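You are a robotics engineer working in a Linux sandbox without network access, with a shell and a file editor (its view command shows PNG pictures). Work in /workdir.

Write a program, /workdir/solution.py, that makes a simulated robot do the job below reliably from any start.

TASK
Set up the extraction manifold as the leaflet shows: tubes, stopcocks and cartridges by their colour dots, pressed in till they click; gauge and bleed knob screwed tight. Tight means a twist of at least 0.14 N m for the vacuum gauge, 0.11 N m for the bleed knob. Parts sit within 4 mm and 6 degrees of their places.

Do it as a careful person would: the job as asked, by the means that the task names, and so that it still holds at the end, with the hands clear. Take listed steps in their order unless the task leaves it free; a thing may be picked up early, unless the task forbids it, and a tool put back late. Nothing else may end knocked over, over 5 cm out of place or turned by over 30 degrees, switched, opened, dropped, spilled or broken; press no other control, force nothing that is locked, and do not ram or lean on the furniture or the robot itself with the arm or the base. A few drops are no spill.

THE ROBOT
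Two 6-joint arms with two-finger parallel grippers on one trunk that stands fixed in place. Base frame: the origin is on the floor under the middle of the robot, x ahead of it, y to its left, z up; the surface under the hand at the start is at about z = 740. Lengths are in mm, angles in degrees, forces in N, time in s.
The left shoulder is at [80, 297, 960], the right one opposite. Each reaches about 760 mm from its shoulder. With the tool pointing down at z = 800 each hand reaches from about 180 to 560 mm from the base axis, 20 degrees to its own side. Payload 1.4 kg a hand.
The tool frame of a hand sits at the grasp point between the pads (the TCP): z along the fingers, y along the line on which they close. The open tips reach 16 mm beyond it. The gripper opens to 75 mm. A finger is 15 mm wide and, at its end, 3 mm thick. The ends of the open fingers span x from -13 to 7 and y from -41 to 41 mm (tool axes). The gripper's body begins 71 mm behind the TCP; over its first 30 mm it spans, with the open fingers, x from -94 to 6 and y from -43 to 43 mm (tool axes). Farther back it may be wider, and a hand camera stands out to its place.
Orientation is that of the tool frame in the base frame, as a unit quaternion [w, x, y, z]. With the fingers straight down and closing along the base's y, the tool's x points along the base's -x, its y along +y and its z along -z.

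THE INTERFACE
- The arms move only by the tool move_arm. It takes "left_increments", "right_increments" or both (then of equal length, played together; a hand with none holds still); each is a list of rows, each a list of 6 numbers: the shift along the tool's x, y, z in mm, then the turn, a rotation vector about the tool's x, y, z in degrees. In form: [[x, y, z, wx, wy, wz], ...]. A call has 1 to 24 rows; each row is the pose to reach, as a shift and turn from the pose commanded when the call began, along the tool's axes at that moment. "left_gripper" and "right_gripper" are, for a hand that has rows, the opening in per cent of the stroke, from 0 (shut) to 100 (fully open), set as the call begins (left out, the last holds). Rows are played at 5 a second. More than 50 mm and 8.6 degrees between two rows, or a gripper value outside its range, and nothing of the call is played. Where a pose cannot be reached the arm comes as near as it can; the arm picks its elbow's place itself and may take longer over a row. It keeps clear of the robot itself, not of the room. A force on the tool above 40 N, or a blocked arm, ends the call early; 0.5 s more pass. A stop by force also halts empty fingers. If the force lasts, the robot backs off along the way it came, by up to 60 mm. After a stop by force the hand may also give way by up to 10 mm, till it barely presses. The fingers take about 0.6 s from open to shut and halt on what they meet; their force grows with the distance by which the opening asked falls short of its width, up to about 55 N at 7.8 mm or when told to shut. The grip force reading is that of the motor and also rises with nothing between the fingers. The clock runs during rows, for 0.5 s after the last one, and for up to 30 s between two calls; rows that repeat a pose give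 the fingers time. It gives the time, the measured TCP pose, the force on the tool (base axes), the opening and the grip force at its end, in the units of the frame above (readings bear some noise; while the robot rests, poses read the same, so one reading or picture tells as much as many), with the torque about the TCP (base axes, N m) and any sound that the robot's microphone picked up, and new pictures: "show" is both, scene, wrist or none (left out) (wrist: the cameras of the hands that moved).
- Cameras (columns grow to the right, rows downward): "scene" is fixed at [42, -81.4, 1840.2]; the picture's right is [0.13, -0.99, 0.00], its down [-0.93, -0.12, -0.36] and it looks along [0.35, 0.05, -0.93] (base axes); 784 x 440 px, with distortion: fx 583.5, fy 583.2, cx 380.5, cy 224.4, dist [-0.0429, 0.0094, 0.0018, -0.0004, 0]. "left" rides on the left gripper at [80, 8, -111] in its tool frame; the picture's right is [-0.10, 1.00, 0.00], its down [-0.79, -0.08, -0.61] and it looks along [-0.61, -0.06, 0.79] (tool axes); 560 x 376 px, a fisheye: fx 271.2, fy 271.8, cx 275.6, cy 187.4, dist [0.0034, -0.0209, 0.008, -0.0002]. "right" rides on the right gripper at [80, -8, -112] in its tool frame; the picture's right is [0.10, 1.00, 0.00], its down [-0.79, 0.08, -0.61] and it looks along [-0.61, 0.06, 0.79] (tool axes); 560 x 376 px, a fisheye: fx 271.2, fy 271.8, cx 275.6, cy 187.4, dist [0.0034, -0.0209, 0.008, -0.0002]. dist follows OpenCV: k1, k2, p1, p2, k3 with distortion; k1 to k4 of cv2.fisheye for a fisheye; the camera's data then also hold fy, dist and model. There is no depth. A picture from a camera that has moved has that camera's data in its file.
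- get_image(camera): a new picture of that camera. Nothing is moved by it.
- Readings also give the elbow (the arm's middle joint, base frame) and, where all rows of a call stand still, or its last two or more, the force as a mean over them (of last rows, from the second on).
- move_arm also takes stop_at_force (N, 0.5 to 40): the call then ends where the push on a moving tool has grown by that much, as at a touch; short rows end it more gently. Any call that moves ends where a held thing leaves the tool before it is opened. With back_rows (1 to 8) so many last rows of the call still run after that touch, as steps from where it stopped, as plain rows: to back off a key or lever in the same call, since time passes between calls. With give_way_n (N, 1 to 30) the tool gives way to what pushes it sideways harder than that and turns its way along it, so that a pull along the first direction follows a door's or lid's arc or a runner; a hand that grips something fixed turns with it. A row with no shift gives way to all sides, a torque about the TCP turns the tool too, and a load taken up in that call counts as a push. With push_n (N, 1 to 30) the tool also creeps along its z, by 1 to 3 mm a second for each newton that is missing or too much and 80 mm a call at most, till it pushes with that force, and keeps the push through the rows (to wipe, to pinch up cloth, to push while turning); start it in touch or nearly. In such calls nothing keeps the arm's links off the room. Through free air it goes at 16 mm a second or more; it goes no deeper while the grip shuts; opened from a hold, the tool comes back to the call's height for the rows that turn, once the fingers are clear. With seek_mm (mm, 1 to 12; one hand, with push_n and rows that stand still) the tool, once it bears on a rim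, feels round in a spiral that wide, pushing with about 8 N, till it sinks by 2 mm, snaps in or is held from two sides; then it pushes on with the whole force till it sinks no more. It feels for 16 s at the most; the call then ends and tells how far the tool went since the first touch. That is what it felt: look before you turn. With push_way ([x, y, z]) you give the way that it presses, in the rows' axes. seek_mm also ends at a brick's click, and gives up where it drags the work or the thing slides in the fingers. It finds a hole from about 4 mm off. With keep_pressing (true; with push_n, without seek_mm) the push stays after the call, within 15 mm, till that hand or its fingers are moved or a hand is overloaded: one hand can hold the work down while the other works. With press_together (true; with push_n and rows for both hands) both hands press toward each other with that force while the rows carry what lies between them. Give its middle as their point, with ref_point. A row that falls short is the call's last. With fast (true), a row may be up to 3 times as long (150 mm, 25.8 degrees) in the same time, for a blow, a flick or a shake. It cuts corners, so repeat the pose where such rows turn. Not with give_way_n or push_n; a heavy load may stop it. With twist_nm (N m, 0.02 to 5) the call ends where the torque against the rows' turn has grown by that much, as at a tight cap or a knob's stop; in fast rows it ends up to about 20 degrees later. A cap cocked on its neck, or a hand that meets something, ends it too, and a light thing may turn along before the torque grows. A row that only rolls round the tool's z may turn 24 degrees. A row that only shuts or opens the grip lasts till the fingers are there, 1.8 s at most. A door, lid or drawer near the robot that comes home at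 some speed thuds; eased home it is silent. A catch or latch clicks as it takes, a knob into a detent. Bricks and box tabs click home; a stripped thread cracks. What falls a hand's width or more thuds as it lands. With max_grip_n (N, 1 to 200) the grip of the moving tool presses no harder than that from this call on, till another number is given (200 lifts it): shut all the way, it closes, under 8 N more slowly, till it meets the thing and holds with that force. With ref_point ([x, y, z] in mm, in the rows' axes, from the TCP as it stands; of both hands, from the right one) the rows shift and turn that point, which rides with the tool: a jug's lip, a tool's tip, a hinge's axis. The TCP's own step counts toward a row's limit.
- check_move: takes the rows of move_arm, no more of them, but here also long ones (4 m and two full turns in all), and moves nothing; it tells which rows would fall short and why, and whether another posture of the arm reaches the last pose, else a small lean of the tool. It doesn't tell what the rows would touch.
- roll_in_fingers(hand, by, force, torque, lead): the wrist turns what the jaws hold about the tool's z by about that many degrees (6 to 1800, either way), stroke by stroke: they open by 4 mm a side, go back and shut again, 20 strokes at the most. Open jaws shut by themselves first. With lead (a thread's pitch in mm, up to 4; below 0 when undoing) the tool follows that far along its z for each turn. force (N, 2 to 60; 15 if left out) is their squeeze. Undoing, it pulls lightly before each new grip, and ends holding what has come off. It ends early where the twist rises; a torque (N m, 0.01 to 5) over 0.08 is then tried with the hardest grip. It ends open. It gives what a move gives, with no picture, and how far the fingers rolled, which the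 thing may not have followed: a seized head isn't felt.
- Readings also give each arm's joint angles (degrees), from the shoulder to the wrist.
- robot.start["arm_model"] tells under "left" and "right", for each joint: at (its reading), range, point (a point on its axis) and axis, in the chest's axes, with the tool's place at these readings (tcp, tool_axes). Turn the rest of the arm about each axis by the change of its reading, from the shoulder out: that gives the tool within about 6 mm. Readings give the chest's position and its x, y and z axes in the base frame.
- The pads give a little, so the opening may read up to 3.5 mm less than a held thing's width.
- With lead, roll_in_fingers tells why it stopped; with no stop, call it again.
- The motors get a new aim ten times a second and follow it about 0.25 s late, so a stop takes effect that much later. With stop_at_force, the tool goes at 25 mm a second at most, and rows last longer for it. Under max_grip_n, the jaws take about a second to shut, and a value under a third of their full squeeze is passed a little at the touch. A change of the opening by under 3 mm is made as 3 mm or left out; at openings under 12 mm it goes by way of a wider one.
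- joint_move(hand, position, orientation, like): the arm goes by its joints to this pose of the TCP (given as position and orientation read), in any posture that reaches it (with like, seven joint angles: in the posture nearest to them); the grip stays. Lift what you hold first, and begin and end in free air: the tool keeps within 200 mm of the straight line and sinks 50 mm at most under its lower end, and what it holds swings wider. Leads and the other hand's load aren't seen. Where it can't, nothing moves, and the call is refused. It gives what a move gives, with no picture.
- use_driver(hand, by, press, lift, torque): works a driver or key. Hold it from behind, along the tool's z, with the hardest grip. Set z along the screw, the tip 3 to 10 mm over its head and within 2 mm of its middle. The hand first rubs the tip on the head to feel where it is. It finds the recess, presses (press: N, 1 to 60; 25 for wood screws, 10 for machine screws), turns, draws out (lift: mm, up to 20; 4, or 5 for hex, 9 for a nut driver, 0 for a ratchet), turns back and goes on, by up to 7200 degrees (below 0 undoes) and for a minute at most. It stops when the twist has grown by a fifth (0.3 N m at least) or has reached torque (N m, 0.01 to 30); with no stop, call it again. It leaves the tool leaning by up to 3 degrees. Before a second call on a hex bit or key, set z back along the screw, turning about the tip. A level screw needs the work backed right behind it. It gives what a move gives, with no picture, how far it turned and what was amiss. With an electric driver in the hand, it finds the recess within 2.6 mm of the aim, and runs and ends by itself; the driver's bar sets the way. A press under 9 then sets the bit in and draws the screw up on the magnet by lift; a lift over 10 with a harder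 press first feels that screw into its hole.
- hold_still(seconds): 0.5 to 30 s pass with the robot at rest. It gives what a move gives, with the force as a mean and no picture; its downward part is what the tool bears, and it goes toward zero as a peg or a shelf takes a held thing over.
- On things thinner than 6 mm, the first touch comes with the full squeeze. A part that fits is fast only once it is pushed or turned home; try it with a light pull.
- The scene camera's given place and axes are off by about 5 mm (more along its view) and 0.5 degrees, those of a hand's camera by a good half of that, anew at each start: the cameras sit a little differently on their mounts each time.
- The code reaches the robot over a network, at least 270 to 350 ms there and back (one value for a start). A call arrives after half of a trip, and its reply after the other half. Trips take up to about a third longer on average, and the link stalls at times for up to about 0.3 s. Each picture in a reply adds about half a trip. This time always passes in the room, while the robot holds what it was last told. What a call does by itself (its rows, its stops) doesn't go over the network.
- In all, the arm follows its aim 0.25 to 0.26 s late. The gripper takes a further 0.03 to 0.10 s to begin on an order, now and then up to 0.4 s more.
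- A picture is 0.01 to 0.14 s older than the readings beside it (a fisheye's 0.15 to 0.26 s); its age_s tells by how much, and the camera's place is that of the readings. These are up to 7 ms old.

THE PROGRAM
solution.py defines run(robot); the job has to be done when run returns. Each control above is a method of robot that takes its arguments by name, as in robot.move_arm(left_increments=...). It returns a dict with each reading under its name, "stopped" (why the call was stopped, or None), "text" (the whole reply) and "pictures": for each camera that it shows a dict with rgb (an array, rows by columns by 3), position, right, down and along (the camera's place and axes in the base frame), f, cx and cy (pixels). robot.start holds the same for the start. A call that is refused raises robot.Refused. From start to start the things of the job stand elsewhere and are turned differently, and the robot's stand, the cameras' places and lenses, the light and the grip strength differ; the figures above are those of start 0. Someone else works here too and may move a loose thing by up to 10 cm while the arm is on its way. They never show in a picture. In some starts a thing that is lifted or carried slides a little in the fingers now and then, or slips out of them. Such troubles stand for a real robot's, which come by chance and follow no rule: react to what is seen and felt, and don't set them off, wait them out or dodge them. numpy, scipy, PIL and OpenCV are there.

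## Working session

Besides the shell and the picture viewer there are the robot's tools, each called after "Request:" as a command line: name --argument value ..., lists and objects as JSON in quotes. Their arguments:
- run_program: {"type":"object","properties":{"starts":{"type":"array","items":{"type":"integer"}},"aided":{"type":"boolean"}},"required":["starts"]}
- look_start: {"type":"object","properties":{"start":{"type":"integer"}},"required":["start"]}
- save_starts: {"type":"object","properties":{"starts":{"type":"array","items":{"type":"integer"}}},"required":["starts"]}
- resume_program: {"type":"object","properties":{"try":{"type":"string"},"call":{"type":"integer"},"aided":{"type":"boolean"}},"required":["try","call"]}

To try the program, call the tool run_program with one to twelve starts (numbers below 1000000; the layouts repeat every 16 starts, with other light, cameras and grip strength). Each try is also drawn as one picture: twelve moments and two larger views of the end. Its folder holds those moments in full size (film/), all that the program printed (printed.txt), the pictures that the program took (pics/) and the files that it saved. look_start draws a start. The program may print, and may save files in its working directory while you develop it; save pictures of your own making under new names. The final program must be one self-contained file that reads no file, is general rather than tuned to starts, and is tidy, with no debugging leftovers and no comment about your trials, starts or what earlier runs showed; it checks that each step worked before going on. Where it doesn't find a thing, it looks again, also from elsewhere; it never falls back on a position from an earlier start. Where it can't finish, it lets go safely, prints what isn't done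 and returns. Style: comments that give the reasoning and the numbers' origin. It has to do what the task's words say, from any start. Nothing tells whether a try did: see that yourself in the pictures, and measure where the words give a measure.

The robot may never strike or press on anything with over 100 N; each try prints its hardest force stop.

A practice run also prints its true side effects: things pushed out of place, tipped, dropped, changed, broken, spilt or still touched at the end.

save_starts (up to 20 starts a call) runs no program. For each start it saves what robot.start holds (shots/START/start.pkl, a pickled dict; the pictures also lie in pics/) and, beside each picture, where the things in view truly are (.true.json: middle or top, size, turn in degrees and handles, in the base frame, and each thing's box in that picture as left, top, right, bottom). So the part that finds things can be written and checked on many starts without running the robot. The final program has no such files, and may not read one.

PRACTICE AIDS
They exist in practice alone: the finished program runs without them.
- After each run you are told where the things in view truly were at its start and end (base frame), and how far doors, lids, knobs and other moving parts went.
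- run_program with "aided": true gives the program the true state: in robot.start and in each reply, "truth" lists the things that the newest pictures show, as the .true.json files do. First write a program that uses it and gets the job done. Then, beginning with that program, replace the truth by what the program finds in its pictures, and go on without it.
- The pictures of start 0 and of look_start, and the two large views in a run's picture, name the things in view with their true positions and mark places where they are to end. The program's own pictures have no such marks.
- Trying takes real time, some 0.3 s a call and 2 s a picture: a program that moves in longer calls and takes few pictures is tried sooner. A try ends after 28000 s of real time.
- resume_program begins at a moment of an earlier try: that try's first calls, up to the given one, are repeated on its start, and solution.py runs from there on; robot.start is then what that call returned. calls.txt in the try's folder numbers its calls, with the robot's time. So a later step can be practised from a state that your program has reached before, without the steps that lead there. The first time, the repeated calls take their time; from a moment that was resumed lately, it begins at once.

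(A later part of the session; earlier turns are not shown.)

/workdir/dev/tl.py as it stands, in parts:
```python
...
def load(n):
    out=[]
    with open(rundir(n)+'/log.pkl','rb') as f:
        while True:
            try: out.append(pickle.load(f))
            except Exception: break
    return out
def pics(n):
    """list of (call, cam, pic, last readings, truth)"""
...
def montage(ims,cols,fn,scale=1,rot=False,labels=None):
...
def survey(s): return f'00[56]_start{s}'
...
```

View /workdir/v/a.png

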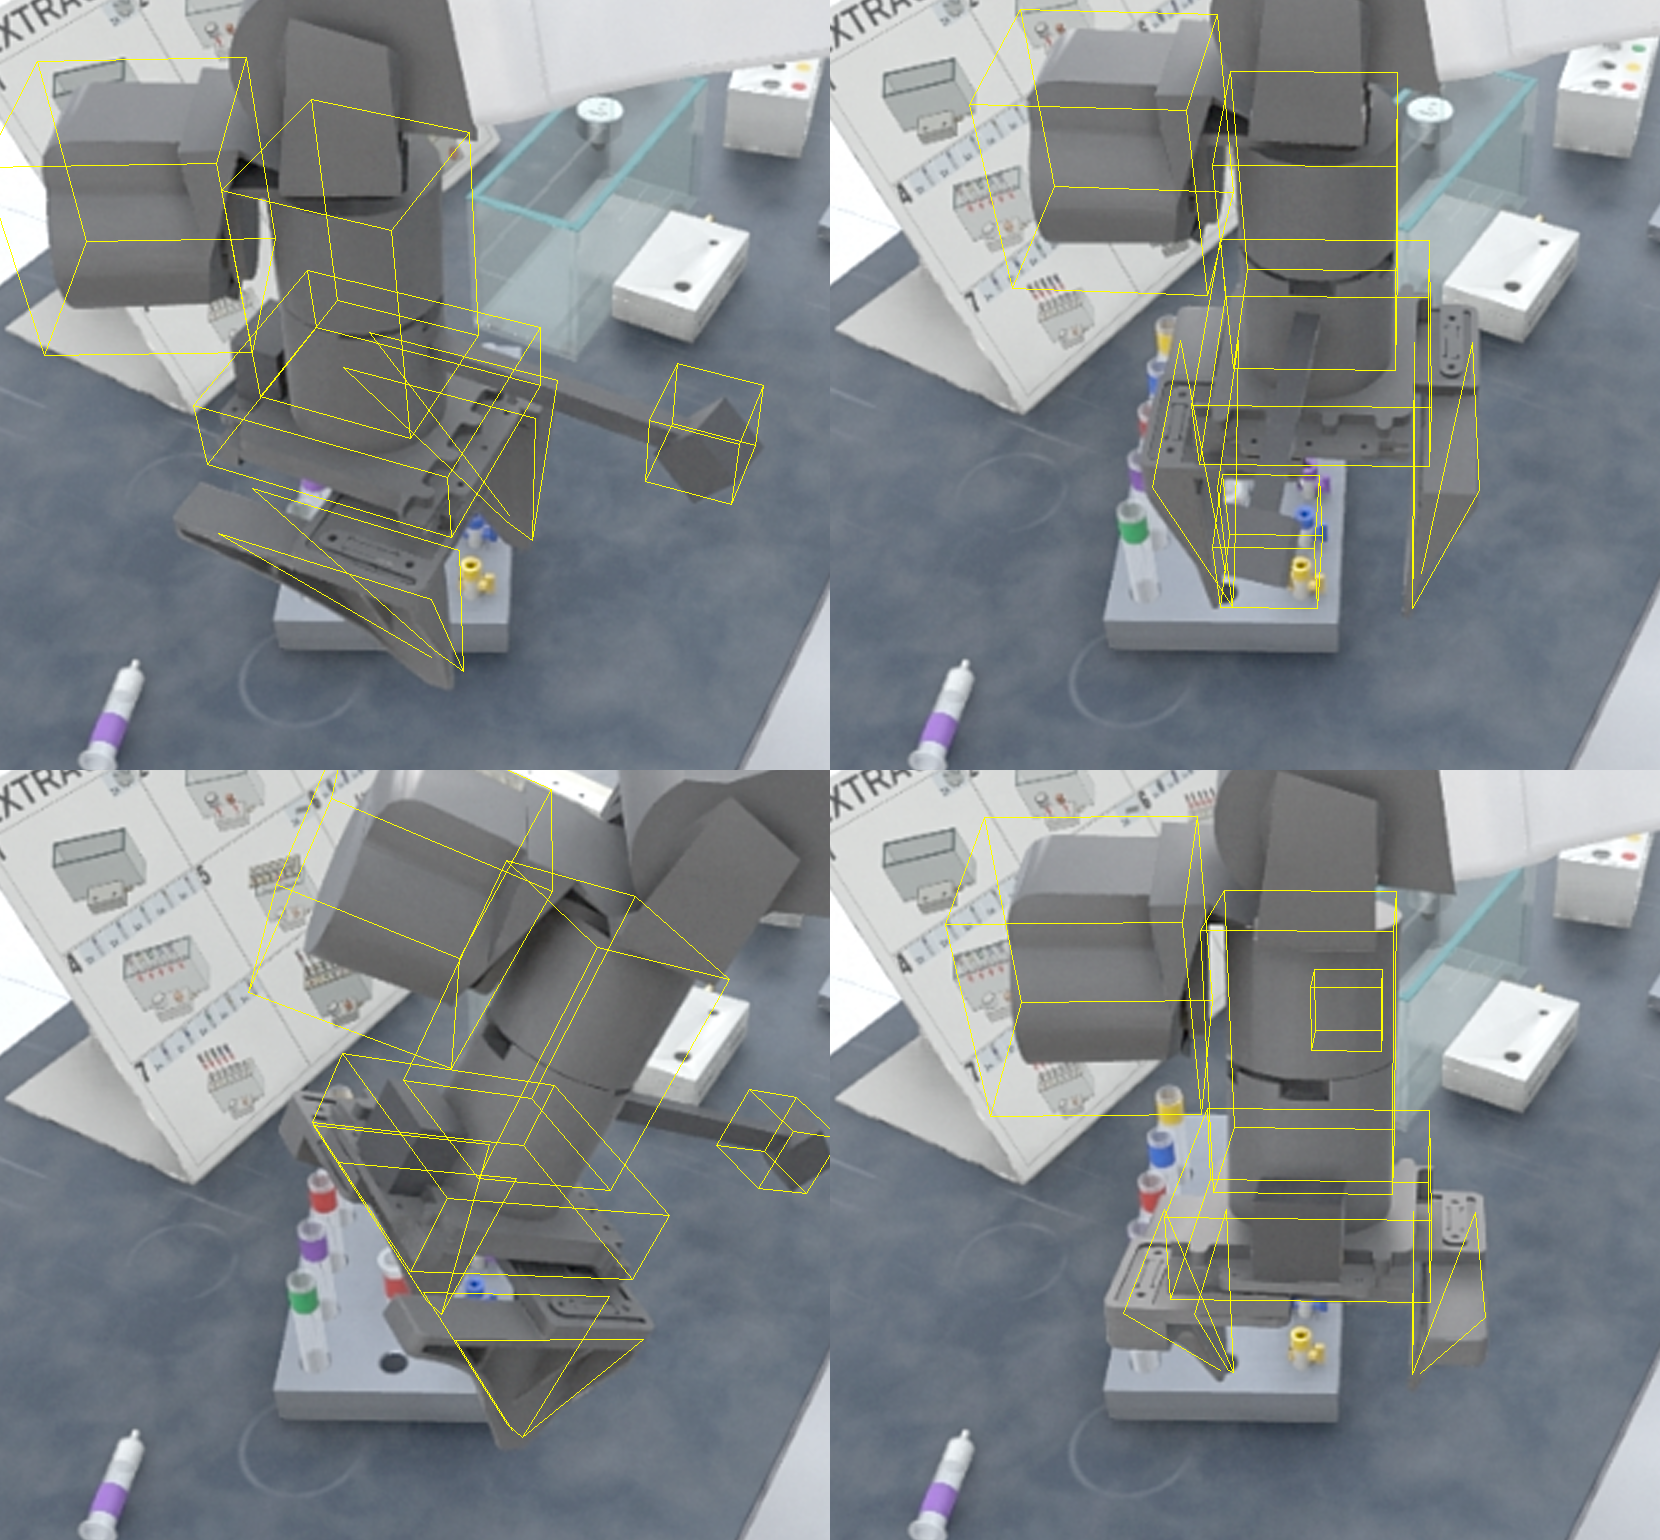

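```bash
cd /workdir; ls; ls dev runs v; cat dev/kin.py
```

```text
dev
pics
runs
shots
solution.py
start0
v
dev:
ba0.py
ba1.pkl
ba1.py
cams4.pkl
ed.py
ex1.py
ex2.py
ex3.py
kin.py
logrobot.py
tl.py

runs:
002_start1
003_start1
004_start1
005_start0
005_start2
005_start3
005_start4
005_start5
005_start6
005_start7
005_start8
006_start1
006_start10
006_start11
006_start12
006_start13
006_start14
006_start15
006_start9
007_start2

v:
a.png
b.png
c.png
m0.png
m1.png
m2.png
m3.png
import numpy as np, cv2
from scipy.spatial.transform import Rotation as Rot
SIDE={'left':-1.0,'right':1.0}
def rx(a): c,s=np.cos(np.radians(a)),np.sin(np.radians(a)); return np.array([[1,0,0],[0,c,-s],[0,s,c]])
def ry(a): c,s=np.cos(np.radians(a)),np.sin(np.radians(a)); return np.array([[c,0,s],[0,1,0],[-s,0,c]])
def rz(a): c,s=np.cos(np.radians(a)),np.sin(np.radians(a)); return np.array([[c,-s,0],[s,c,0],[0,0,1]])
def pose(R=None,p=(0,0,0)):
    T=np.eye(4)
    if R is not None: T[:3,:3]=R
    T[:3,3]=p
    return T
def inv(T): return pose(T[:3,:3].T,-T[:3,:3].T@T[:3,3])
R0=np.array([[0,0,1],[0,1,0],[-1,0,0.]])
LIM=np.array([[-148,173],[-88,118],[2,175],[-88,88],[2,178],[-118,118.]])
def chain(hand,q):
    s=SIDE[hand]
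    T1=pose(rz(s*q[0]),(60,-300*s,960))
    T2=T1@pose(ry(q[1]),(20,0,0))
    T3=T2@pose(ry(q[2]-90),(0,0,264))
    T4=T3@pose(ry(q[3]),(245,0,60))
    T5=T4@pose(rz(-s*(q[4]-90)),(74,0,0))
    T6=T5@pose(rx(s*q[5]))
    return T1,T2,T3,T4,T5,T6,T6@pose(R0,(166.3,0,-44))
def fk(hand,q): return chain(hand,q)[-1]
def ik(hand,T):
    s=SIDE[hand]
    w=T[:3,3]-166.3*T[:3,2]-44*T[:3,0]-np.array([60,-300*s,960])
    az=np.degrees(np.arctan2(w[1],w[0]))
    M=rz(-az)@T[:3,:3]@R0.T
    a=np.degrees(np.arcsin(np.clip(M[1,0],-1,1)))
    ph=np.degrees(np.arctan2(-M[2,0],M[0,0]))
    B=(ry(ph)@rz(a)).T@M
    b=np.degrees(np.arctan2(B[2,1],B[1,1]))
    r=np.hypot(w[0],w[1])-20-74*np.cos(np.radians(ph)); h=w[2]+74*np.sin(np.radians(ph))
    d=np.hypot(r,h); L1,L2=264,np.hypot(245,60)
    if d>L1+L2-0.01 or d<30: return None
    q2=np.degrees(np.arctan2(r,h)-np.arccos((L1*L1+d*d-L2*L2)/(2*L1*d)))
    bend=np.degrees(np.arccos(np.clip((d*d-L1*L1-L2*L2)/(2*L1*L2),-1,1)))
    q3=bend+np.degrees(np.arctan2(60,245))
    return np.array([s*az,q2,q3,ph-q2-q3+90,90-s*a,s*b])
def quat(R): return np.roll(Rot.from_matrix(R).as_quat(),1)
def read_pose(r,hand): return pose(Rot.from_quat(np.roll(r[hand+'_orientation'],-1)).as_matrix(),r[hand+'_position'])
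def joints(r,hand): return np.delete(np.array(r[hand+'_joint angles'],float),2)
def tool(p,az=0,tilt=0,roll=0):
    """tool pointing down, leaned forward by tilt toward azimuth az, rolled about own z"""
    return pose(rz(az)@ry(-tilt)@np.diag([-1.,1,-1])@rz(roll),p)
def cam_pose(pic): return pose(np.column_stack([pic['right'],pic['down'],pic['along']]),pic['position'])
def project(pic,Pc):
    Pc=np.asarray(Pc,float); x,y,z=Pc[...,0],Pc[...,1],Pc[...,2]; k=pic['dist']
    if pic['model']=='fisheye':
        r=np.maximum(np.hypot(x,y),1e-9); t=np.arctan2(r,z); t2=t*t
        s=t*(1+t2*(k[0]+t2*(k[1]+t2*(k[2]+t2*k[3]))))/r
        u,v=x*s,y*s
    else:
        x,y=x/z,y/z; r2=x*x+y*y; s=1+r2*(k[0]+r2*(k[1]+r2*k[4]))
        u=x*s+2*k[2]*x*y+k[3]*(r2+2*x*x); v=y*s+k[2]*(r2+2*y*y)+2*k[3]*x*y
    return np.stack([pic['f']*u+pic['cx'],pic['fy']*v+pic['cy']],-1)
def unproject(pic,uv):
    uv=np.asarray(uv,float); x=(uv[...,0]-pic['cx'])/pic['f']; y=(uv[...,1]-pic['cy'])/pic['fy']; k=pic['dist']
    if pic['model']=='fisheye':
        d=np.maximum(np.hypot(x,y),1e-9); t=d.copy()
        for _ in range(8):
            t2=t*t; t=d/(1+t2*(k[0]+t2*(k[1]+t2*(k[2]+t2*k[3]))))
        s=np.sin(t)/d
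        return np.stack([x*s,y*s,np.cos(t)],-1)
    a,b=x,y
    for _ in range(8):
        r2=a*a+b*b; s=1+r2*(k[0]+r2*(k[1]+r2*k[4]))
        a,b=(x-2*k[2]*a*b-k[3]*(r2+2*a*a))/s,(y-k[2]*(r2+2*b*b)-2*k[3]*a*b)/s
    v=np.stack([a,b,np.ones_like(a)],-1)
    return v/np.linalg.norm(v,axis=-1,keepdims=True)
def xf(T,P): return np.asarray(P,float)@T[:3,:3].T+T[:3,3]
def on_plane(pic,C,uv,z):
    d=unproject(pic,uv)@C[:3,:3].T
    return C[:3,3]+d*((z-C[2,3])/d[...,2])[...,None]
```

```bash
cd /workdir; cat dev/logrobot.py dev/tl.py dev/ed.py dev/ex2.py dev/ex3.py
```

```text
import pickle, time
class Log:
    """development only: records every call and reply"""
    def __init__(s,r):
        s.r=r; s.start=r.start; s.Refused=r.Refused; s.f=open('log.pkl','wb'); s.n=0; s.put('start',{},r.start)
    def put(s,name,kw,out):
        o=out
        if isinstance(out,dict):
            o=dict(out)
            if 'pictures' in o:
                o['pictures']={c:{k:(cv2.imencode('.png',v)[1].tobytes() if k=='rgb' else v) for k,v in p.items()} for c,p in o['pictures'].items()}
        pickle.dump((s.n,name,kw,o),s.f); s.f.flush(); s.n+=1
    def note(s,tag,data):
        pickle.dump((s.n-1,'note',tag,data),s.f); s.f.flush()
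    def __getattr__(s,name):
        def call(**kw):
            try: out=getattr(s.r,name)(**kw)
            except s.r.Refused as e:
                s.put(name,kw,{'refused':str(e)}); raise
            s.put(name,kw,out); return out
        return call
import pickle, glob, sys, os
from kin import *
np.set_printoptions(precision=2,suppress=True,linewidth=200)
def rundir(n):
    return sorted(glob.glob(f'/workdir/runs/{int(n):03d}_*'))[0]
def load(n):
    out=[]
    with open(rundir(n)+'/log.pkl','rb') as f:
        while True:
            try: out.append(pickle.load(f))
            except Exception: break
    return out
def pics(n):
    """list of (call, cam, pic, last readings, truth)"""
    res=[]; last=None
    for i,name,kw,o in load(n):
        if name=='note' or not isinstance(o,dict): continue
        if 'left_position' in o: last=o
        for c,p in o.get('pictures',{}).items():
            p=dict(p); p['rgb']=cv2.imdecode(np.frombuffer(p['rgb'],np.uint8),1)
            res.append((i,c,p,last,o.get('truth')))
    return res
def montage(ims,cols,fn,scale=1,rot=False,labels=None):
    out=[]
    for k,im in enumerate(ims):
        im=np.ascontiguousarray(im[::-1,::-1] if rot else im)
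        if im.ndim==2: im=np.dstack([im]*3)
        if scale!=1: im=cv2.resize(im,None,fx=scale,fy=scale,interpolation=cv2.INTER_CUBIC if scale>1 else cv2.INTER_AREA)
        im=im.copy()
        if labels: cv2.putText(im,str(labels[k]),(4,16),0,0.55,(255,255,0),2)
        out.append(im)
    h=max(i.shape[0] for i in out); w=max(i.shape[1] for i in out)
    out=[np.pad(i,((0,h-i.shape[0]),(0,w-i.shape[1]),(0,0))) for i in out]
    while len(out)%cols: out.append(np.zeros_like(out[0]))
    cv2.imwrite('/workdir/v/'+fn+'.png',np.vstack([np.hstack(out[i:i+cols]) for i in range(0,len(out),cols)])[:,:,::-1])
def rundir(n):
    if isinstance(n,str): return sorted(glob.glob(f'/workdir/runs/{n}'))[0]
    return sorted(glob.glob(f'/workdir/runs/{int(n):03d}_*'))[0]
def survey(s): return f'00[56]_start{s}'
def truth0(s):
    import json
    T={}
    for c in ['scene','left','right']:
        for t in json.load(open(f'/workdir/shots/{s}/pics/000_{c}.true.json'))['things']: T[t['name']]=t
    return T
from tl import *
UP=np.array([0,0,1.])
LUM=np.array([1,1,1.])/3
DOTW={'red':(0,-.5,-.5),'yellow':(0,0,-1),'green':(-.7,0,-.3),'blue':(-.5,-.5,0),'purple':(-.3,-.7,0),'grey':(-.5,-.35,-.15)}
COL=list(DOTW)
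# row: P(3) T(3) inward(3) W(3) faceA(3) faceB(3)
def seg(a,b,inw,W,A=UP,B=(0,0,0),n=None,step=8):
    a,b=np.array(a,float),np.array(b,float)
    t=(np.arange(n)+.5)/n
    P=a+(b-a)*t[:,None]; T=(b-a)/np.linalg.norm(b-a)
    return np.column_stack([P,np.tile(np.r_[T,inw,W,A,B],(n,1))])
def circ(c,r,W,n=12):
    a=np.arange(n)*2*np.pi/n; d=np.column_stack([np.cos(a),np.sin(a),0*a])
    return np.column_stack([np.array(c)+r*d,np.cross(UP,d),-d,np.tile(np.r_[W,UP,0,0,0],(n,1))])
def rect(x0,x1,y0,y1,z,W,nx,ny,sil=True):
    k=1 if sil else 0
    return np.vstack([seg((x0,y0,z),(x1,y0,z),(0,1,0),W,B=(0,-k,0),n=nx),seg((x0,y1,z),(x1,y1,z),(0,-1,0),W,B=(0,k,0),n=nx),
      seg((x0,y0,z),(x0,y1,z),(1,0,0),W,B=(-k,0,0),n=ny),seg((x1,y0,z),(x1,y1,z),(-1,0,0),W,B=(k,0,0),n=ny)])
def low(x0,x1,y0,y1,z,W,nx,ny,which='fblr'):
    o=[]
    if 'f' in which:o.append(seg((x0,y0,z),(x1,y0,z),UP,W,A=(0,-1,0),n=nx))
    if 'b' in which:o.append(seg((x0,y1,z),(x1,y1,z),UP,W,A=(0,1,0),n=nx))
    if 'l' in which:o.append(seg((x0,y0,z),(x0,y1,z),UP,W,A=(-1,0,0),n=ny))
    if 'r' in which:o.append(seg((x1,y0,z),(x1,y1,z),UP,W,A=(1,0,0),n=ny))
    return np.vstack(o)
TEAL=np.array([-1,.5,.5])
def models(d):
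    M={}
    M['rack']=np.vstack([circ((d['pitch']*(k-2.5),d['rdy'],d['rz']),d['rdr'],DOTW[c]) for k,c in enumerate(COL)]+
        [circ((d['pitch']*(k-2.5),d['rhy'],d['rz']),d['rhr'],-LUM) for k in range(6)]+
        [rect(-d['rx'],d['rx'],-d['ry'],d['ry'],d['rz'],LUM,20,7),low(-d['rx'],d['rx'],-d['ry'],d['ry'],0,LUM,20,7,'lr')])
    M['lid']=np.vstack([circ((d['lpitch']*(k-2.5),d['ldy'],d['lz']),d['ldr'],DOTW[c]) for k,c in enumerate(COL)]+
        [circ((d['lpitch']*(k-2.5),d['lhy'],d['lhz']),d['lhr'],-LUM,8) for k in range(6)]+
        [rect(-d['lx'],d['lx'],-d['ly'],d['ly'],d['lz'],LUM,22,9),low(-d['lx'],d['lx'],-d['ly'],d['ly'],d['lz0'],LUM,22,9),
         rect(-d['bx'],d['bx'],-d['by'],d['by'],d['bz'],(-.5,-.5,1),20,3)])
    M['tank']=np.vstack([rect(-d['tx'],d['tx'],-d['ty'],d['ty'],d['tz'],TEAL,22,9,False),rect(-d['tix'],d['tix'],-d['tiy'],d['tiy'],d['tz'],-TEAL,22,9,False),
        rect(d['kx0'],d['kx1'],d['ky0'],d['ky1'],d['kz'],LUM,12,7),low(d['kx0'],d['kx1'],d['ky0'],d['ky1'],d['kz0'],LUM,12,7,'flr'),
        circ((d['gx'],d['gy'],d['kz']),d['gr'],-LUM),circ((d['nx'],d['ny'],d['kz']),d['nr'],-LUM)])
    M['tray']=np.vstack([rect(-d['yx'],d['yx'],-d['yy'],d['yy'],d['yz'],LUM,24,14,False)])
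    M['stand']=np.vstack([rect(-d['sx'],d['sx'],-d['sy'],d['sy'],d['sz'],LUM,12,6,False),circ((d['sgx'],0,d['sz']),d['sgr'],-LUM),circ((d['skx'],0,d['sz']),d['skr'],-LUM)])
    return M
def gmask(hand):
    m=np.zeros((376,560),np.uint8)
    if hand=='right': poly=[(205,0),(170,25),(170,62),(120,100),(135,140),(212,222),(226,218),(226,73),(288,73),(290,98),(358,100),(348,232),(362,234),(400,170),(450,135),(465,100),(420,55),(412,25),(380,0)]
    else: poly=[(190,0),(150,20),(145,50),(100,95),(115,135),(208,230),(219,226),(205,100),(275,92),(278,65),(340,65),(346,215),(360,217),(435,130),(448,92),(395,52),(392,15),(360,0)]
    cv2.fillPoly(m,[np.array(poly)],1); m=cv2.dilate(m,np.ones((5,5)))[::-1,::-1].copy()
    return m
def measure(pic,A,E,R,mask=None,thr=3):
    """A: camera<-object.  returns idx, edge point, normal, strength"""
    o=inv(A)[:3,3]; v=o-E[:,:3]; v/=np.linalg.norm(v,axis=1)[:,None]
    Pc=xf(A,E[:,:3]); u=project(pic,Pc)
    t=project(pic,xf(A,E[:,:3]+.5*E[:,3:6]))-u; t/=np.linalg.norm(t,axis=1)[:,None]+1e-9
    n=np.column_stack([-t[:,1],t[:,0]]); w=project(pic,xf(A,E[:,:3]+.5*E[:,6:9]))-u
    n*=np.sign((n*w).sum(1))[:,None]
    h,wd=pic['rgb'].shape[:2]
    ok=((v*E[:,12:15]).sum(1)>.15)&((v*E[:,15:18]).sum(1)<=0)&(Pc[:,2]>0.45*np.linalg.norm(Pc,axis=1))&(u[:,0]>3)&(u[:,0]<wd-4)&(u[:,1]>3)&(u[:,1]<h-4)
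    if mask is not None:
        ui=np.clip(u.astype(int),0,[wd-1,h-1]); ok&=mask[ui[:,1],ui[:,0]]==0
    i=np.flatnonzero(ok)
    if not len(i): return i,u[i],n[i],u[i,0]
    if 'sm' not in pic: pic['sm']=cv2.GaussianBlur(pic['rgb'].astype(np.float32),(0,0),.6)
    s=np.arange(-R-1,R+1.01,.5); prof=0
    for k in (-1,0,1):
        G=(u[i,None]+n[i,None]*s[None,:,None]+k*t[i,None]).astype(np.float32)
        prof=prof+cv2.remap(pic['sm'],G[...,0],G[...,1],cv2.INTER_CUBIC,borderMode=cv2.BORDER_REPLICATE)
    p=(prof*E[i,None,9:12]).sum(2)/3
    g=p[:,2:]-p[:,:-2]; s=s[1:-1]
    pk=(g[:,1:-1]>=g[:,:-2])&(g[:,1:-1]>g[:,2:])
    sc=np.where(pk,g[:,1:-1]*np.exp(-.5*(s[1:-1]/R)**2),0); j=sc.argmax(1)+1; a=np.arange(len(i))
    den=g[a,j-1]-2*g[a,j]+g[a,j+1]; off=s[j]+.25*(g[a,j-1]-g[a,j+1])/np.minimum(den,-1e-6)
    k=sc.max(1)>thr
    return i[k],(u[i]+n[i]*off[:,None])[k],n[i][k],g[a,j][k]
def draw(pic,C,objs,M,fn=None,sc=3,meas=None):
    im=cv2.resize(pic['rgb'],None,fx=sc,fy=sc,interpolation=cv2.INTER_CUBIC)
    for n,T in objs.items():
        Pc=xf(inv(C)@T,M[n][:,:3]); 
        for u in project(pic,Pc[Pc[:,2]>10]): cv2.circle(im,tuple(np.round((u+.5)*sc-.5).astype(int)),1,(255,0,255),-1)
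    return im
def park_pose(hand,cam):
    best=None
    for a in range(-40,-141,-10):
        q=np.array([a,-10,110,65,90,0.])
        pts=np.array([T[:3,3] for T in chain(hand,q)])
        pts=np.vstack([np.linspace(pts[i],pts[i+1],8) for i in (1,2,3,5)])
        t=(780-cam[2])/(pts[:,2]-cam[2]); g=cam[:2]+(pts[:,:2]-cam[:2])*t[:,None]
        d=np.maximum(np.maximum(200-g[:,0],g[:,0]-760),np.maximum(-680-g[:,1],g[:,1]-600))
        c=np.clip(60*t-d,0,100).sum()+abs(a)*.3
        if best is None or c<best[0]: best=(c,q)
    return fk(hand,best[1])
def run(robot):
    robot=Log(robot)
    def go(h,T,pic=True):
        try:
            r=robot.joint_move(hand=h,position=T[:3,3].tolist(),orientation=quat(T[:3,:3]).tolist())
        except robot.Refused as e:
            print('refused',T[:3,3]); return
        if r['stopped']: print(r['stopped'])
        if pic: robot.get_image(camera=h)
    cam=robot.start['pictures']['scene']['position']
    go('right',park_pose('right',cam),False); go('left',park_pose('left',cam),False)
    robot.get_image(camera='scene')
    for p,az,t in [([330,-480,1000],-20,0),([480,-450,1000],-10,20),([330,-280,1000],0,0),([470,-230,1000],0,20),([330,-100,1000],0,0),([450,-80,1000],20,20),([380,-100,960],80,10)]:
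        go('right',tool(p,az,t))
    go('right',tool([330,-330,1000]),False)
    for p,az,t in [([330,420,1000],0,0),([470,400,1000],0,20),([330,200,1000],0,0),([450,200,960],0,15),([400,40,1000],-30,25)]:
        go('left',tool(p,az,t))
def run(robot):
    robot=Log(robot)
    np.set_printoptions(precision=1,suppress=True,linewidth=200)
    cmd={}
    def go(h,T):
        try: r=robot.joint_move(hand=h,position=T[:3,3].tolist(),orientation=quat(T[:3,:3]).tolist())
        except robot.Refused as e:
            print('refused',T[:3,3]); return
        cmd[h]=T; return r
    def rows(h,Ts,**kw):
        R=[]
        for T in Ts:
            D=inv(cmd[h])@T; R.append(D[:3,3].tolist()+Rot.from_matrix(D[:3,:3]).as_rotvec(degrees=True).tolist())
        r=robot.move_arm(**{h+'_increments':R},**kw)
        cmd[h]=read_pose(r,h) if r['stopped'] else Ts[-1]
        E=read_pose(r,h)
        print(r['time'],E[:3,3],E[:3,3]-Ts[-1][:3,3],Rot.from_matrix(E[:3,:3]@Ts[-1][:3,:3].T).as_rotvec(degrees=True),r[h+'_wrist_force'],r[h+'_ft_torque'],r[h+'_finger_gap'],r[h+'_finger_force'],r['stopped'])
        return r
    go('right',tool([300,-400,1000]))
    for az,t in [(0,0),(0,45),(-70,0),(-70,45),(90,0),(50,30),(110,20)]:
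        if go('left',tool([330,430,1000],az,t)): robot.get_image(camera='scene')
    go('left',tool([300,560,950],40,0))
    for g in (100,50,20,0):
        rows('left',[cmd['left']]*3,left_gripper=g,show='wrist')
    go('right',tool([60,-600,950],-90,0))
    for g in (100,50,20,0):
        rows('right',[cmd['right']]*3,right_gripper=g,show='wrist')
    T=tool([300,300,850],0,20); go('left',T)
    sh=lambda d:pose(None,d)@cmd['left']
    for d in [(0,0,0),(1,0,0),(1,0,0),(1,0,0),(-1,0,0),(-1,0,0),(0,1,0),(0,1,0),(0,-1,0),(0,0,-1),(0,0,-1),(0,0,1),(0,0,1),(5,5,5),(-20,20,-20),(20,-20,-40)]:
        rows('left',[sh(d)]*1)
    print('touch')
    r=rows('left',[sh((0,0,-4*k)) for k in range(1,15)],stop_at_force=3); print(r['text'])
    r=rows('left',[cmd['left']]*5,push_n=10,push_way=(cmd['left'][:3,:3].T@[0,0,-1]).tolist()); print(r['text'][:300])
    r=rows('left',[cmd['left']]*2)
    r=rows('left',[cmd['left']]*8,push_n=20,push_way=(cmd['left'][:3,:3].T@[0,0,-1]).tolist())
    r=rows('left',[cmd['left']]*2)
    rows('left',[sh((0,0,30))]*2)
    r=rows('left',[sh((0,0,-2*k)) for k in range(1,22)],stop_at_force=6)
    rows('left',[sh((0,0,30))]*2)
    r=rows('left',[sh((0,0,-2*k)) for k in range(1,19)])
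    r=rows('left',[cmd['left']]*3)
    rows('left',[sh((0,0,40))]*2)
```

View /workdir/start0/pics/000_scene.png

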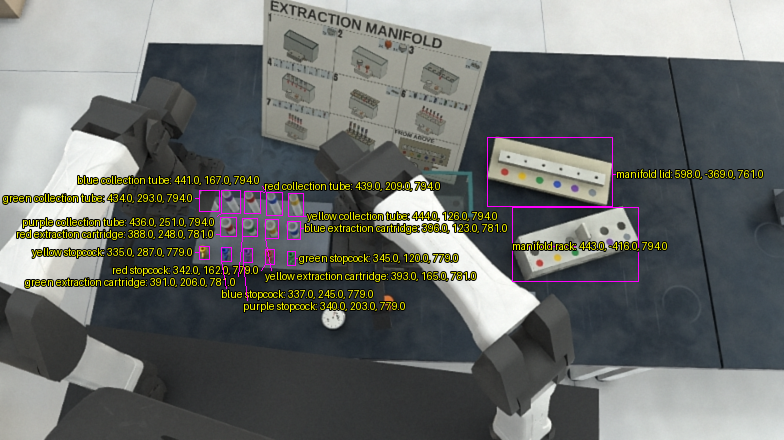

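```bash
cd /workdir; cat dev/ba1.py; ls runs/004_start1 runs/004_start1/pics | head -80; python3 -c "
import json
for s in range(16):
    T={}
    for c in ['scene','left','right']:
        for t in json.load(open(f'/workdir/shots/{s}/pics/000_{c}.true.json'))['things']: T[t['name']]=t
    if s==0: print(T)
"
```

```text
from ed import *
from scipy.optimize import least_squares
from scipy.sparse import lil_matrix
P={p[0]:p for p in pics(4) if p[0]>0}
cams=pickle.load(open('cams4.pkl','rb'))
d=dict(pitch=36,rdy=-23,rz=60,rdr=7.5,rhy=0,rhr=9,rx=109,ry=36,lpitch=36,ldy=-29,lz=29,ldr=7.5,lhy=0,lhz=41,lhr=2.5,lx=122,ly=48,lz0=21,bx=109,by=12,bz=42,
  tx=118,ty=45,tz=119,tix=112,tiy=39,kx0=-54,kx1=56,ky0=-113,ky1=-47,kz=31,kz0=0,gx=-31,gy=-94,gr=7,nx=32,ny=-94,nr=4.5,yx=135,yy=75,yz=30,sx=58,sy=25,sz=35,sgx=-28,sgr=7,skx=28,skr=4.5)
fixed=['pitch','yx','yy','yz']
ob={'rack':[404,-276,4],'lid':[564,-378,-172],'tank':[408,-87,-86.3],'stand':[235.5,-285,-86]}
ids=list(cams)
free=[k for k in d if k not in fixed]
def unpack(x):
    dd=dict(d); dd.update(zip(free,x[:len(free)])); x=x[len(free):]
    O={n:pose(rz(x[3*k+2]),(x[3*k],x[3*k+1],740)) for k,n in enumerate(ob)}; x=x[3*len(ob):]
    C={i:cams[i]@pose(Rot.from_rotvec(x[6*k:6*k+3],degrees=True).as_matrix(),x[6*k+3:6*k+6]) for k,i in enumerate(ids)}
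    return dd,O,C
x=np.r_[[d[k] for k in free],np.ravel(list(ob.values())),np.zeros(6*len(ids))].astype(float); x0=x.copy()
sig=np.r_[np.full(len(free),5.),[.3,.3,.3,.3,.3,.3,10,10,3,10,10,3],np.tile([3,3,3,10,10,10],len(ids))]
mask=gmask('right')
for R in [6,5,4,3,3,2,2,2]:
    dd,O,C=unpack(x); M=models(dd)
    ms=[(i,n,measure(P[i][2],inv(C[i])@O[n],M[n],R,mask)) for i in ids for n in ob]
    ms=[m for m in ms if len(m[2][0])]
    def res(x):
        dd,O,C=unpack(x); M=models(dd)
        return np.concatenate([((project(P[i][2],xf(inv(C[i])@O[n],M[n][k,:3]))-u)*nn).sum(1) for i,n,(k,u,nn,g) in ms])
    r=res(x); J=np.column_stack([(res(x+1e-3*e)-r)/1e-3 for e in np.eye(len(x))]); dx=0*x
    for it in range(8):
        w=1/(1+((r+J@dx)/(.15*R))**2)/.5**2
        H=J.T@(J*w[:,None])+np.diag(sig**-2.)
        dx=-np.linalg.solve(H,J.T@(w*r)+(x-x0)/sig**2)
    x=x+dx; r=res(x); print(R,len(r),np.median(abs(r)))
dd,O,C=unpack(x); sd=np.sqrt(np.diag(np.linalg.inv(H)))
print(' '.join(f'{k}={dd[k]:.2f}' for k in free)); print(x[len(free):len(free)+12])
np.set_printoptions(precision=2)
    Tr=read_pose(P[i][3],'right'); E=inv(Tr)@C[i]@inv(cam_pose(P[i][2]))@Tr
    print(i,Rot.from_matrix(E[:3,:3]).as_rotvec(degrees=True),E[:3,3],joints(P[i][3],'right'),sd[len(free)+12+6*k:][:6])
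M=models(dd)
montage([draw(P[i][2],C[i],O,M) for i in (10,41)],1,'a',1,True)
pickle.dump((dd,O,C),open('ba1.pkl','wb'))
runs/004_start1:
calls.txt
film
film.png
log.pkl
pics
printed.txt
solution.py

runs/004_start1/pics:
000_left.json
000_left.png
000_right.json
000_right.png
000_scene.json
000_scene.png
003_scene.json
003_scene.png
005_right.json
005_right.png
008_right.json
008_right.png
011_right.json
011_right.png
013_right.json
013_right.png
015_right.json
015_right.png
018_right.json
018_right.png
020_right.json
020_right.png
022_right.json
022_right.png
025_right.json
025_right.png
027_right.json
027_right.png
030_right.json
030_right.png
035_right.json
035_right.png
037_right.json
037_right.png
039_right.json
039_right.png
042_right.json
042_right.png
044_right.json
044_right.png
046_right.json
046_right.png
049_right.json
049_right.png
051_right.json
051_right.png
055_left.json
055_left.png
057_left.json
057_left.png
059_left.json
059_left.png
062_left.json
062_left.png
064_left.json
064_left.png
066_left.json
066_left.png
070_left.json
070_left.png
072_left.json
072_left.png
074_left.json
074_left.png
077_left.json
077_left.png
079_left.json
079_left.png
{'manifold rack': {'name': 'manifold rack', 'centre': [443.0, -416.0, 794.0], 'size': [218.0, 72.0, 108.0], 'yaw': -66.0, 'tilt': 0, 'foot_top_z': [740.0, 848.0], 'box': [27, 102, 129, 182]}, 'manifold lid': {'name': 'manifold lid', 'centre': [598.0, -369.0, 761.0], 'size': [244.0, 96.0, 42.0], 'yaw': -98.0, 'tilt': 0, 'foot_top_z': [740.0, 782.0], 'box': [60, 175, 154, 232]}, 'red collection tube': {'name': 'red collection tube', 'centre': [439.0, 209.0, 794.0], 'size': [16.0, 16.0, 100.0], 'yaw': -87.0, 'tilt': 0, 'foot_top_z': [744.0, 844.0], 'box': [397, 192, 420, 227]}, 'yellow collection tube': {'name': 'yellow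 collection tube', 'centre': [444.0, 126.0, 794.0], 'size': [16.0, 16.0, 100.0], 'yaw': -87.0, 'tilt': 0, 'foot_top_z': [744.0, 844.0]}, 'green collection tube': {'name': 'green collection tube', 'centre': [434.0, 293.0, 794.0], 'size': [16.0, 16.0, 100.0], 'yaw': -87.0, 'tilt': 0, 'foot_top_z': [744.0, 844.0], 'box': [432, 197, 455, 231]}, 'blue collection tube': {'name': 'blue collection tube', 'centre': [441.0, 167.0, 794.0], 'size': [16.0, 16.0, 100.0], 'yaw': -87.0, 'tilt': 0, 'foot_top_z': [744.0, 844.0], 'box': [377, 190, 399, 221]}, 'purple collection tube': {'name': 'purple collection tube', 'centre': [436.0, 251.0, 794.0], 'size': [16.0, 16.0, 100.0], 'yaw': -87.0, 'tilt': 0, 'foot_top_z': [744.0, 844.0], 'box': [416, 195, 438, 229]}, 'red stopcock': {'name': 'red stopcock', 'centre': [342.0, 162.0, 779.0], 'size': [12.0, 22.0, 35.0], 'yaw': -87.0, 'tilt': 0, 'foot_top_z': [762.0, 797.0], 'box': [399, 141, 412, 160]}, 'red extraction cartridge': {'name': 'red extraction cartridge', 'centre': [388.0, 248.0, 781.0], 'size': [21.0, 21.0, 74.0], 'yaw': -87.0, 'tilt': 0, 'foot_top_z': [744.0, 818.0], 'box': [427, 173, 446, 200]}, 'yellow stopcock': {'name': 'yellow stopcock', 'centre': [335.0, 287.0, 779.0], 'size': [12.0, 22.0, 35.0], 'yaw': -87.0, 'tilt': 0, 'foot_top_z': [762.0, 797.0], 'box': [455, 153, 467, 171]}, 'yellow extraction cartridge': {'name': 'yellow extraction cartridge', 'centre': [393.0, 165.0, 781.0], 'size': [21.0, 21.0, 74.0], 'yaw': -87.0, 'tilt': 0, 'foot_top_z': [744.0, 818.0], 'box': [387, 168, 407, 195]}, 'green stopcock': {'name': 'green stopcock', 'centre': [345.0, 120.0, 779.0], 'size': [12.0, 22.0, 35.0], 'yaw': -87.0, 'tilt': 0, 'foot_top_z': [762.0, 797.0], 'box': [376, 137, 389, 157]}, 'green extraction cartridge': {'name': 'green extraction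 cartridge', 'centre': [391.0, 206.0, 781.0], 'size': [21.0, 21.0, 74.0], 'yaw': -87.0, 'tilt': 0, 'foot_top_z': [744.0, 818.0], 'box': [408, 171, 428, 197]}, 'blue stopcock': {'name': 'blue stopcock', 'centre': [337.0, 245.0, 779.0], 'size': [12.0, 22.0, 35.0], 'yaw': -87.0, 'tilt': 0, 'foot_top_z': [762.0, 797.0], 'box': [438, 150, 451, 168]}, 'blue extraction cartridge': {'name': 'blue extraction cartridge', 'centre': [396.0, 123.0, 781.0], 'size': [21.0, 21.0, 74.0], 'yaw': -87.0, 'tilt': 0, 'foot_top_z': [744.0, 818.0], 'box': [365, 163, 385, 192]}, 'purple stopcock': {'name': 'purple stopcock', 'centre': [340.0, 203.0, 779.0], 'size': [12.0, 22.0, 35.0], 'yaw': -87.0, 'tilt': 0, 'foot_top_z': [762.0, 797.0], 'box': [419, 145, 432, 164]}}
```

```bash
cd /workdir/dev; python3 -c "
from tl import *
P=[p for p in pics(4) if p[0]>0 and p[1]!='scene']
R=[p for p in P if p[1]=='right']; L=[p for p in P if p[1]=='left']
montage([p[2]['rgb'] for p in R[2:14]],3,'a',1,True,[p[0] for p in R[2:14]])
montage([p[2]['rgb'] for p in L[:9]],3,'b',1,True,[p[0] for p in L[:9]])
ims=[]
for s in range(0,8):
    p=[p for p in pics(survey(s)) if p[1]=='scene'][-1]; ims.append(p[2]['rgb'])
montage(ims,2,'c',1,False,list(range(8)))
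"
```

```text
(no output)
```

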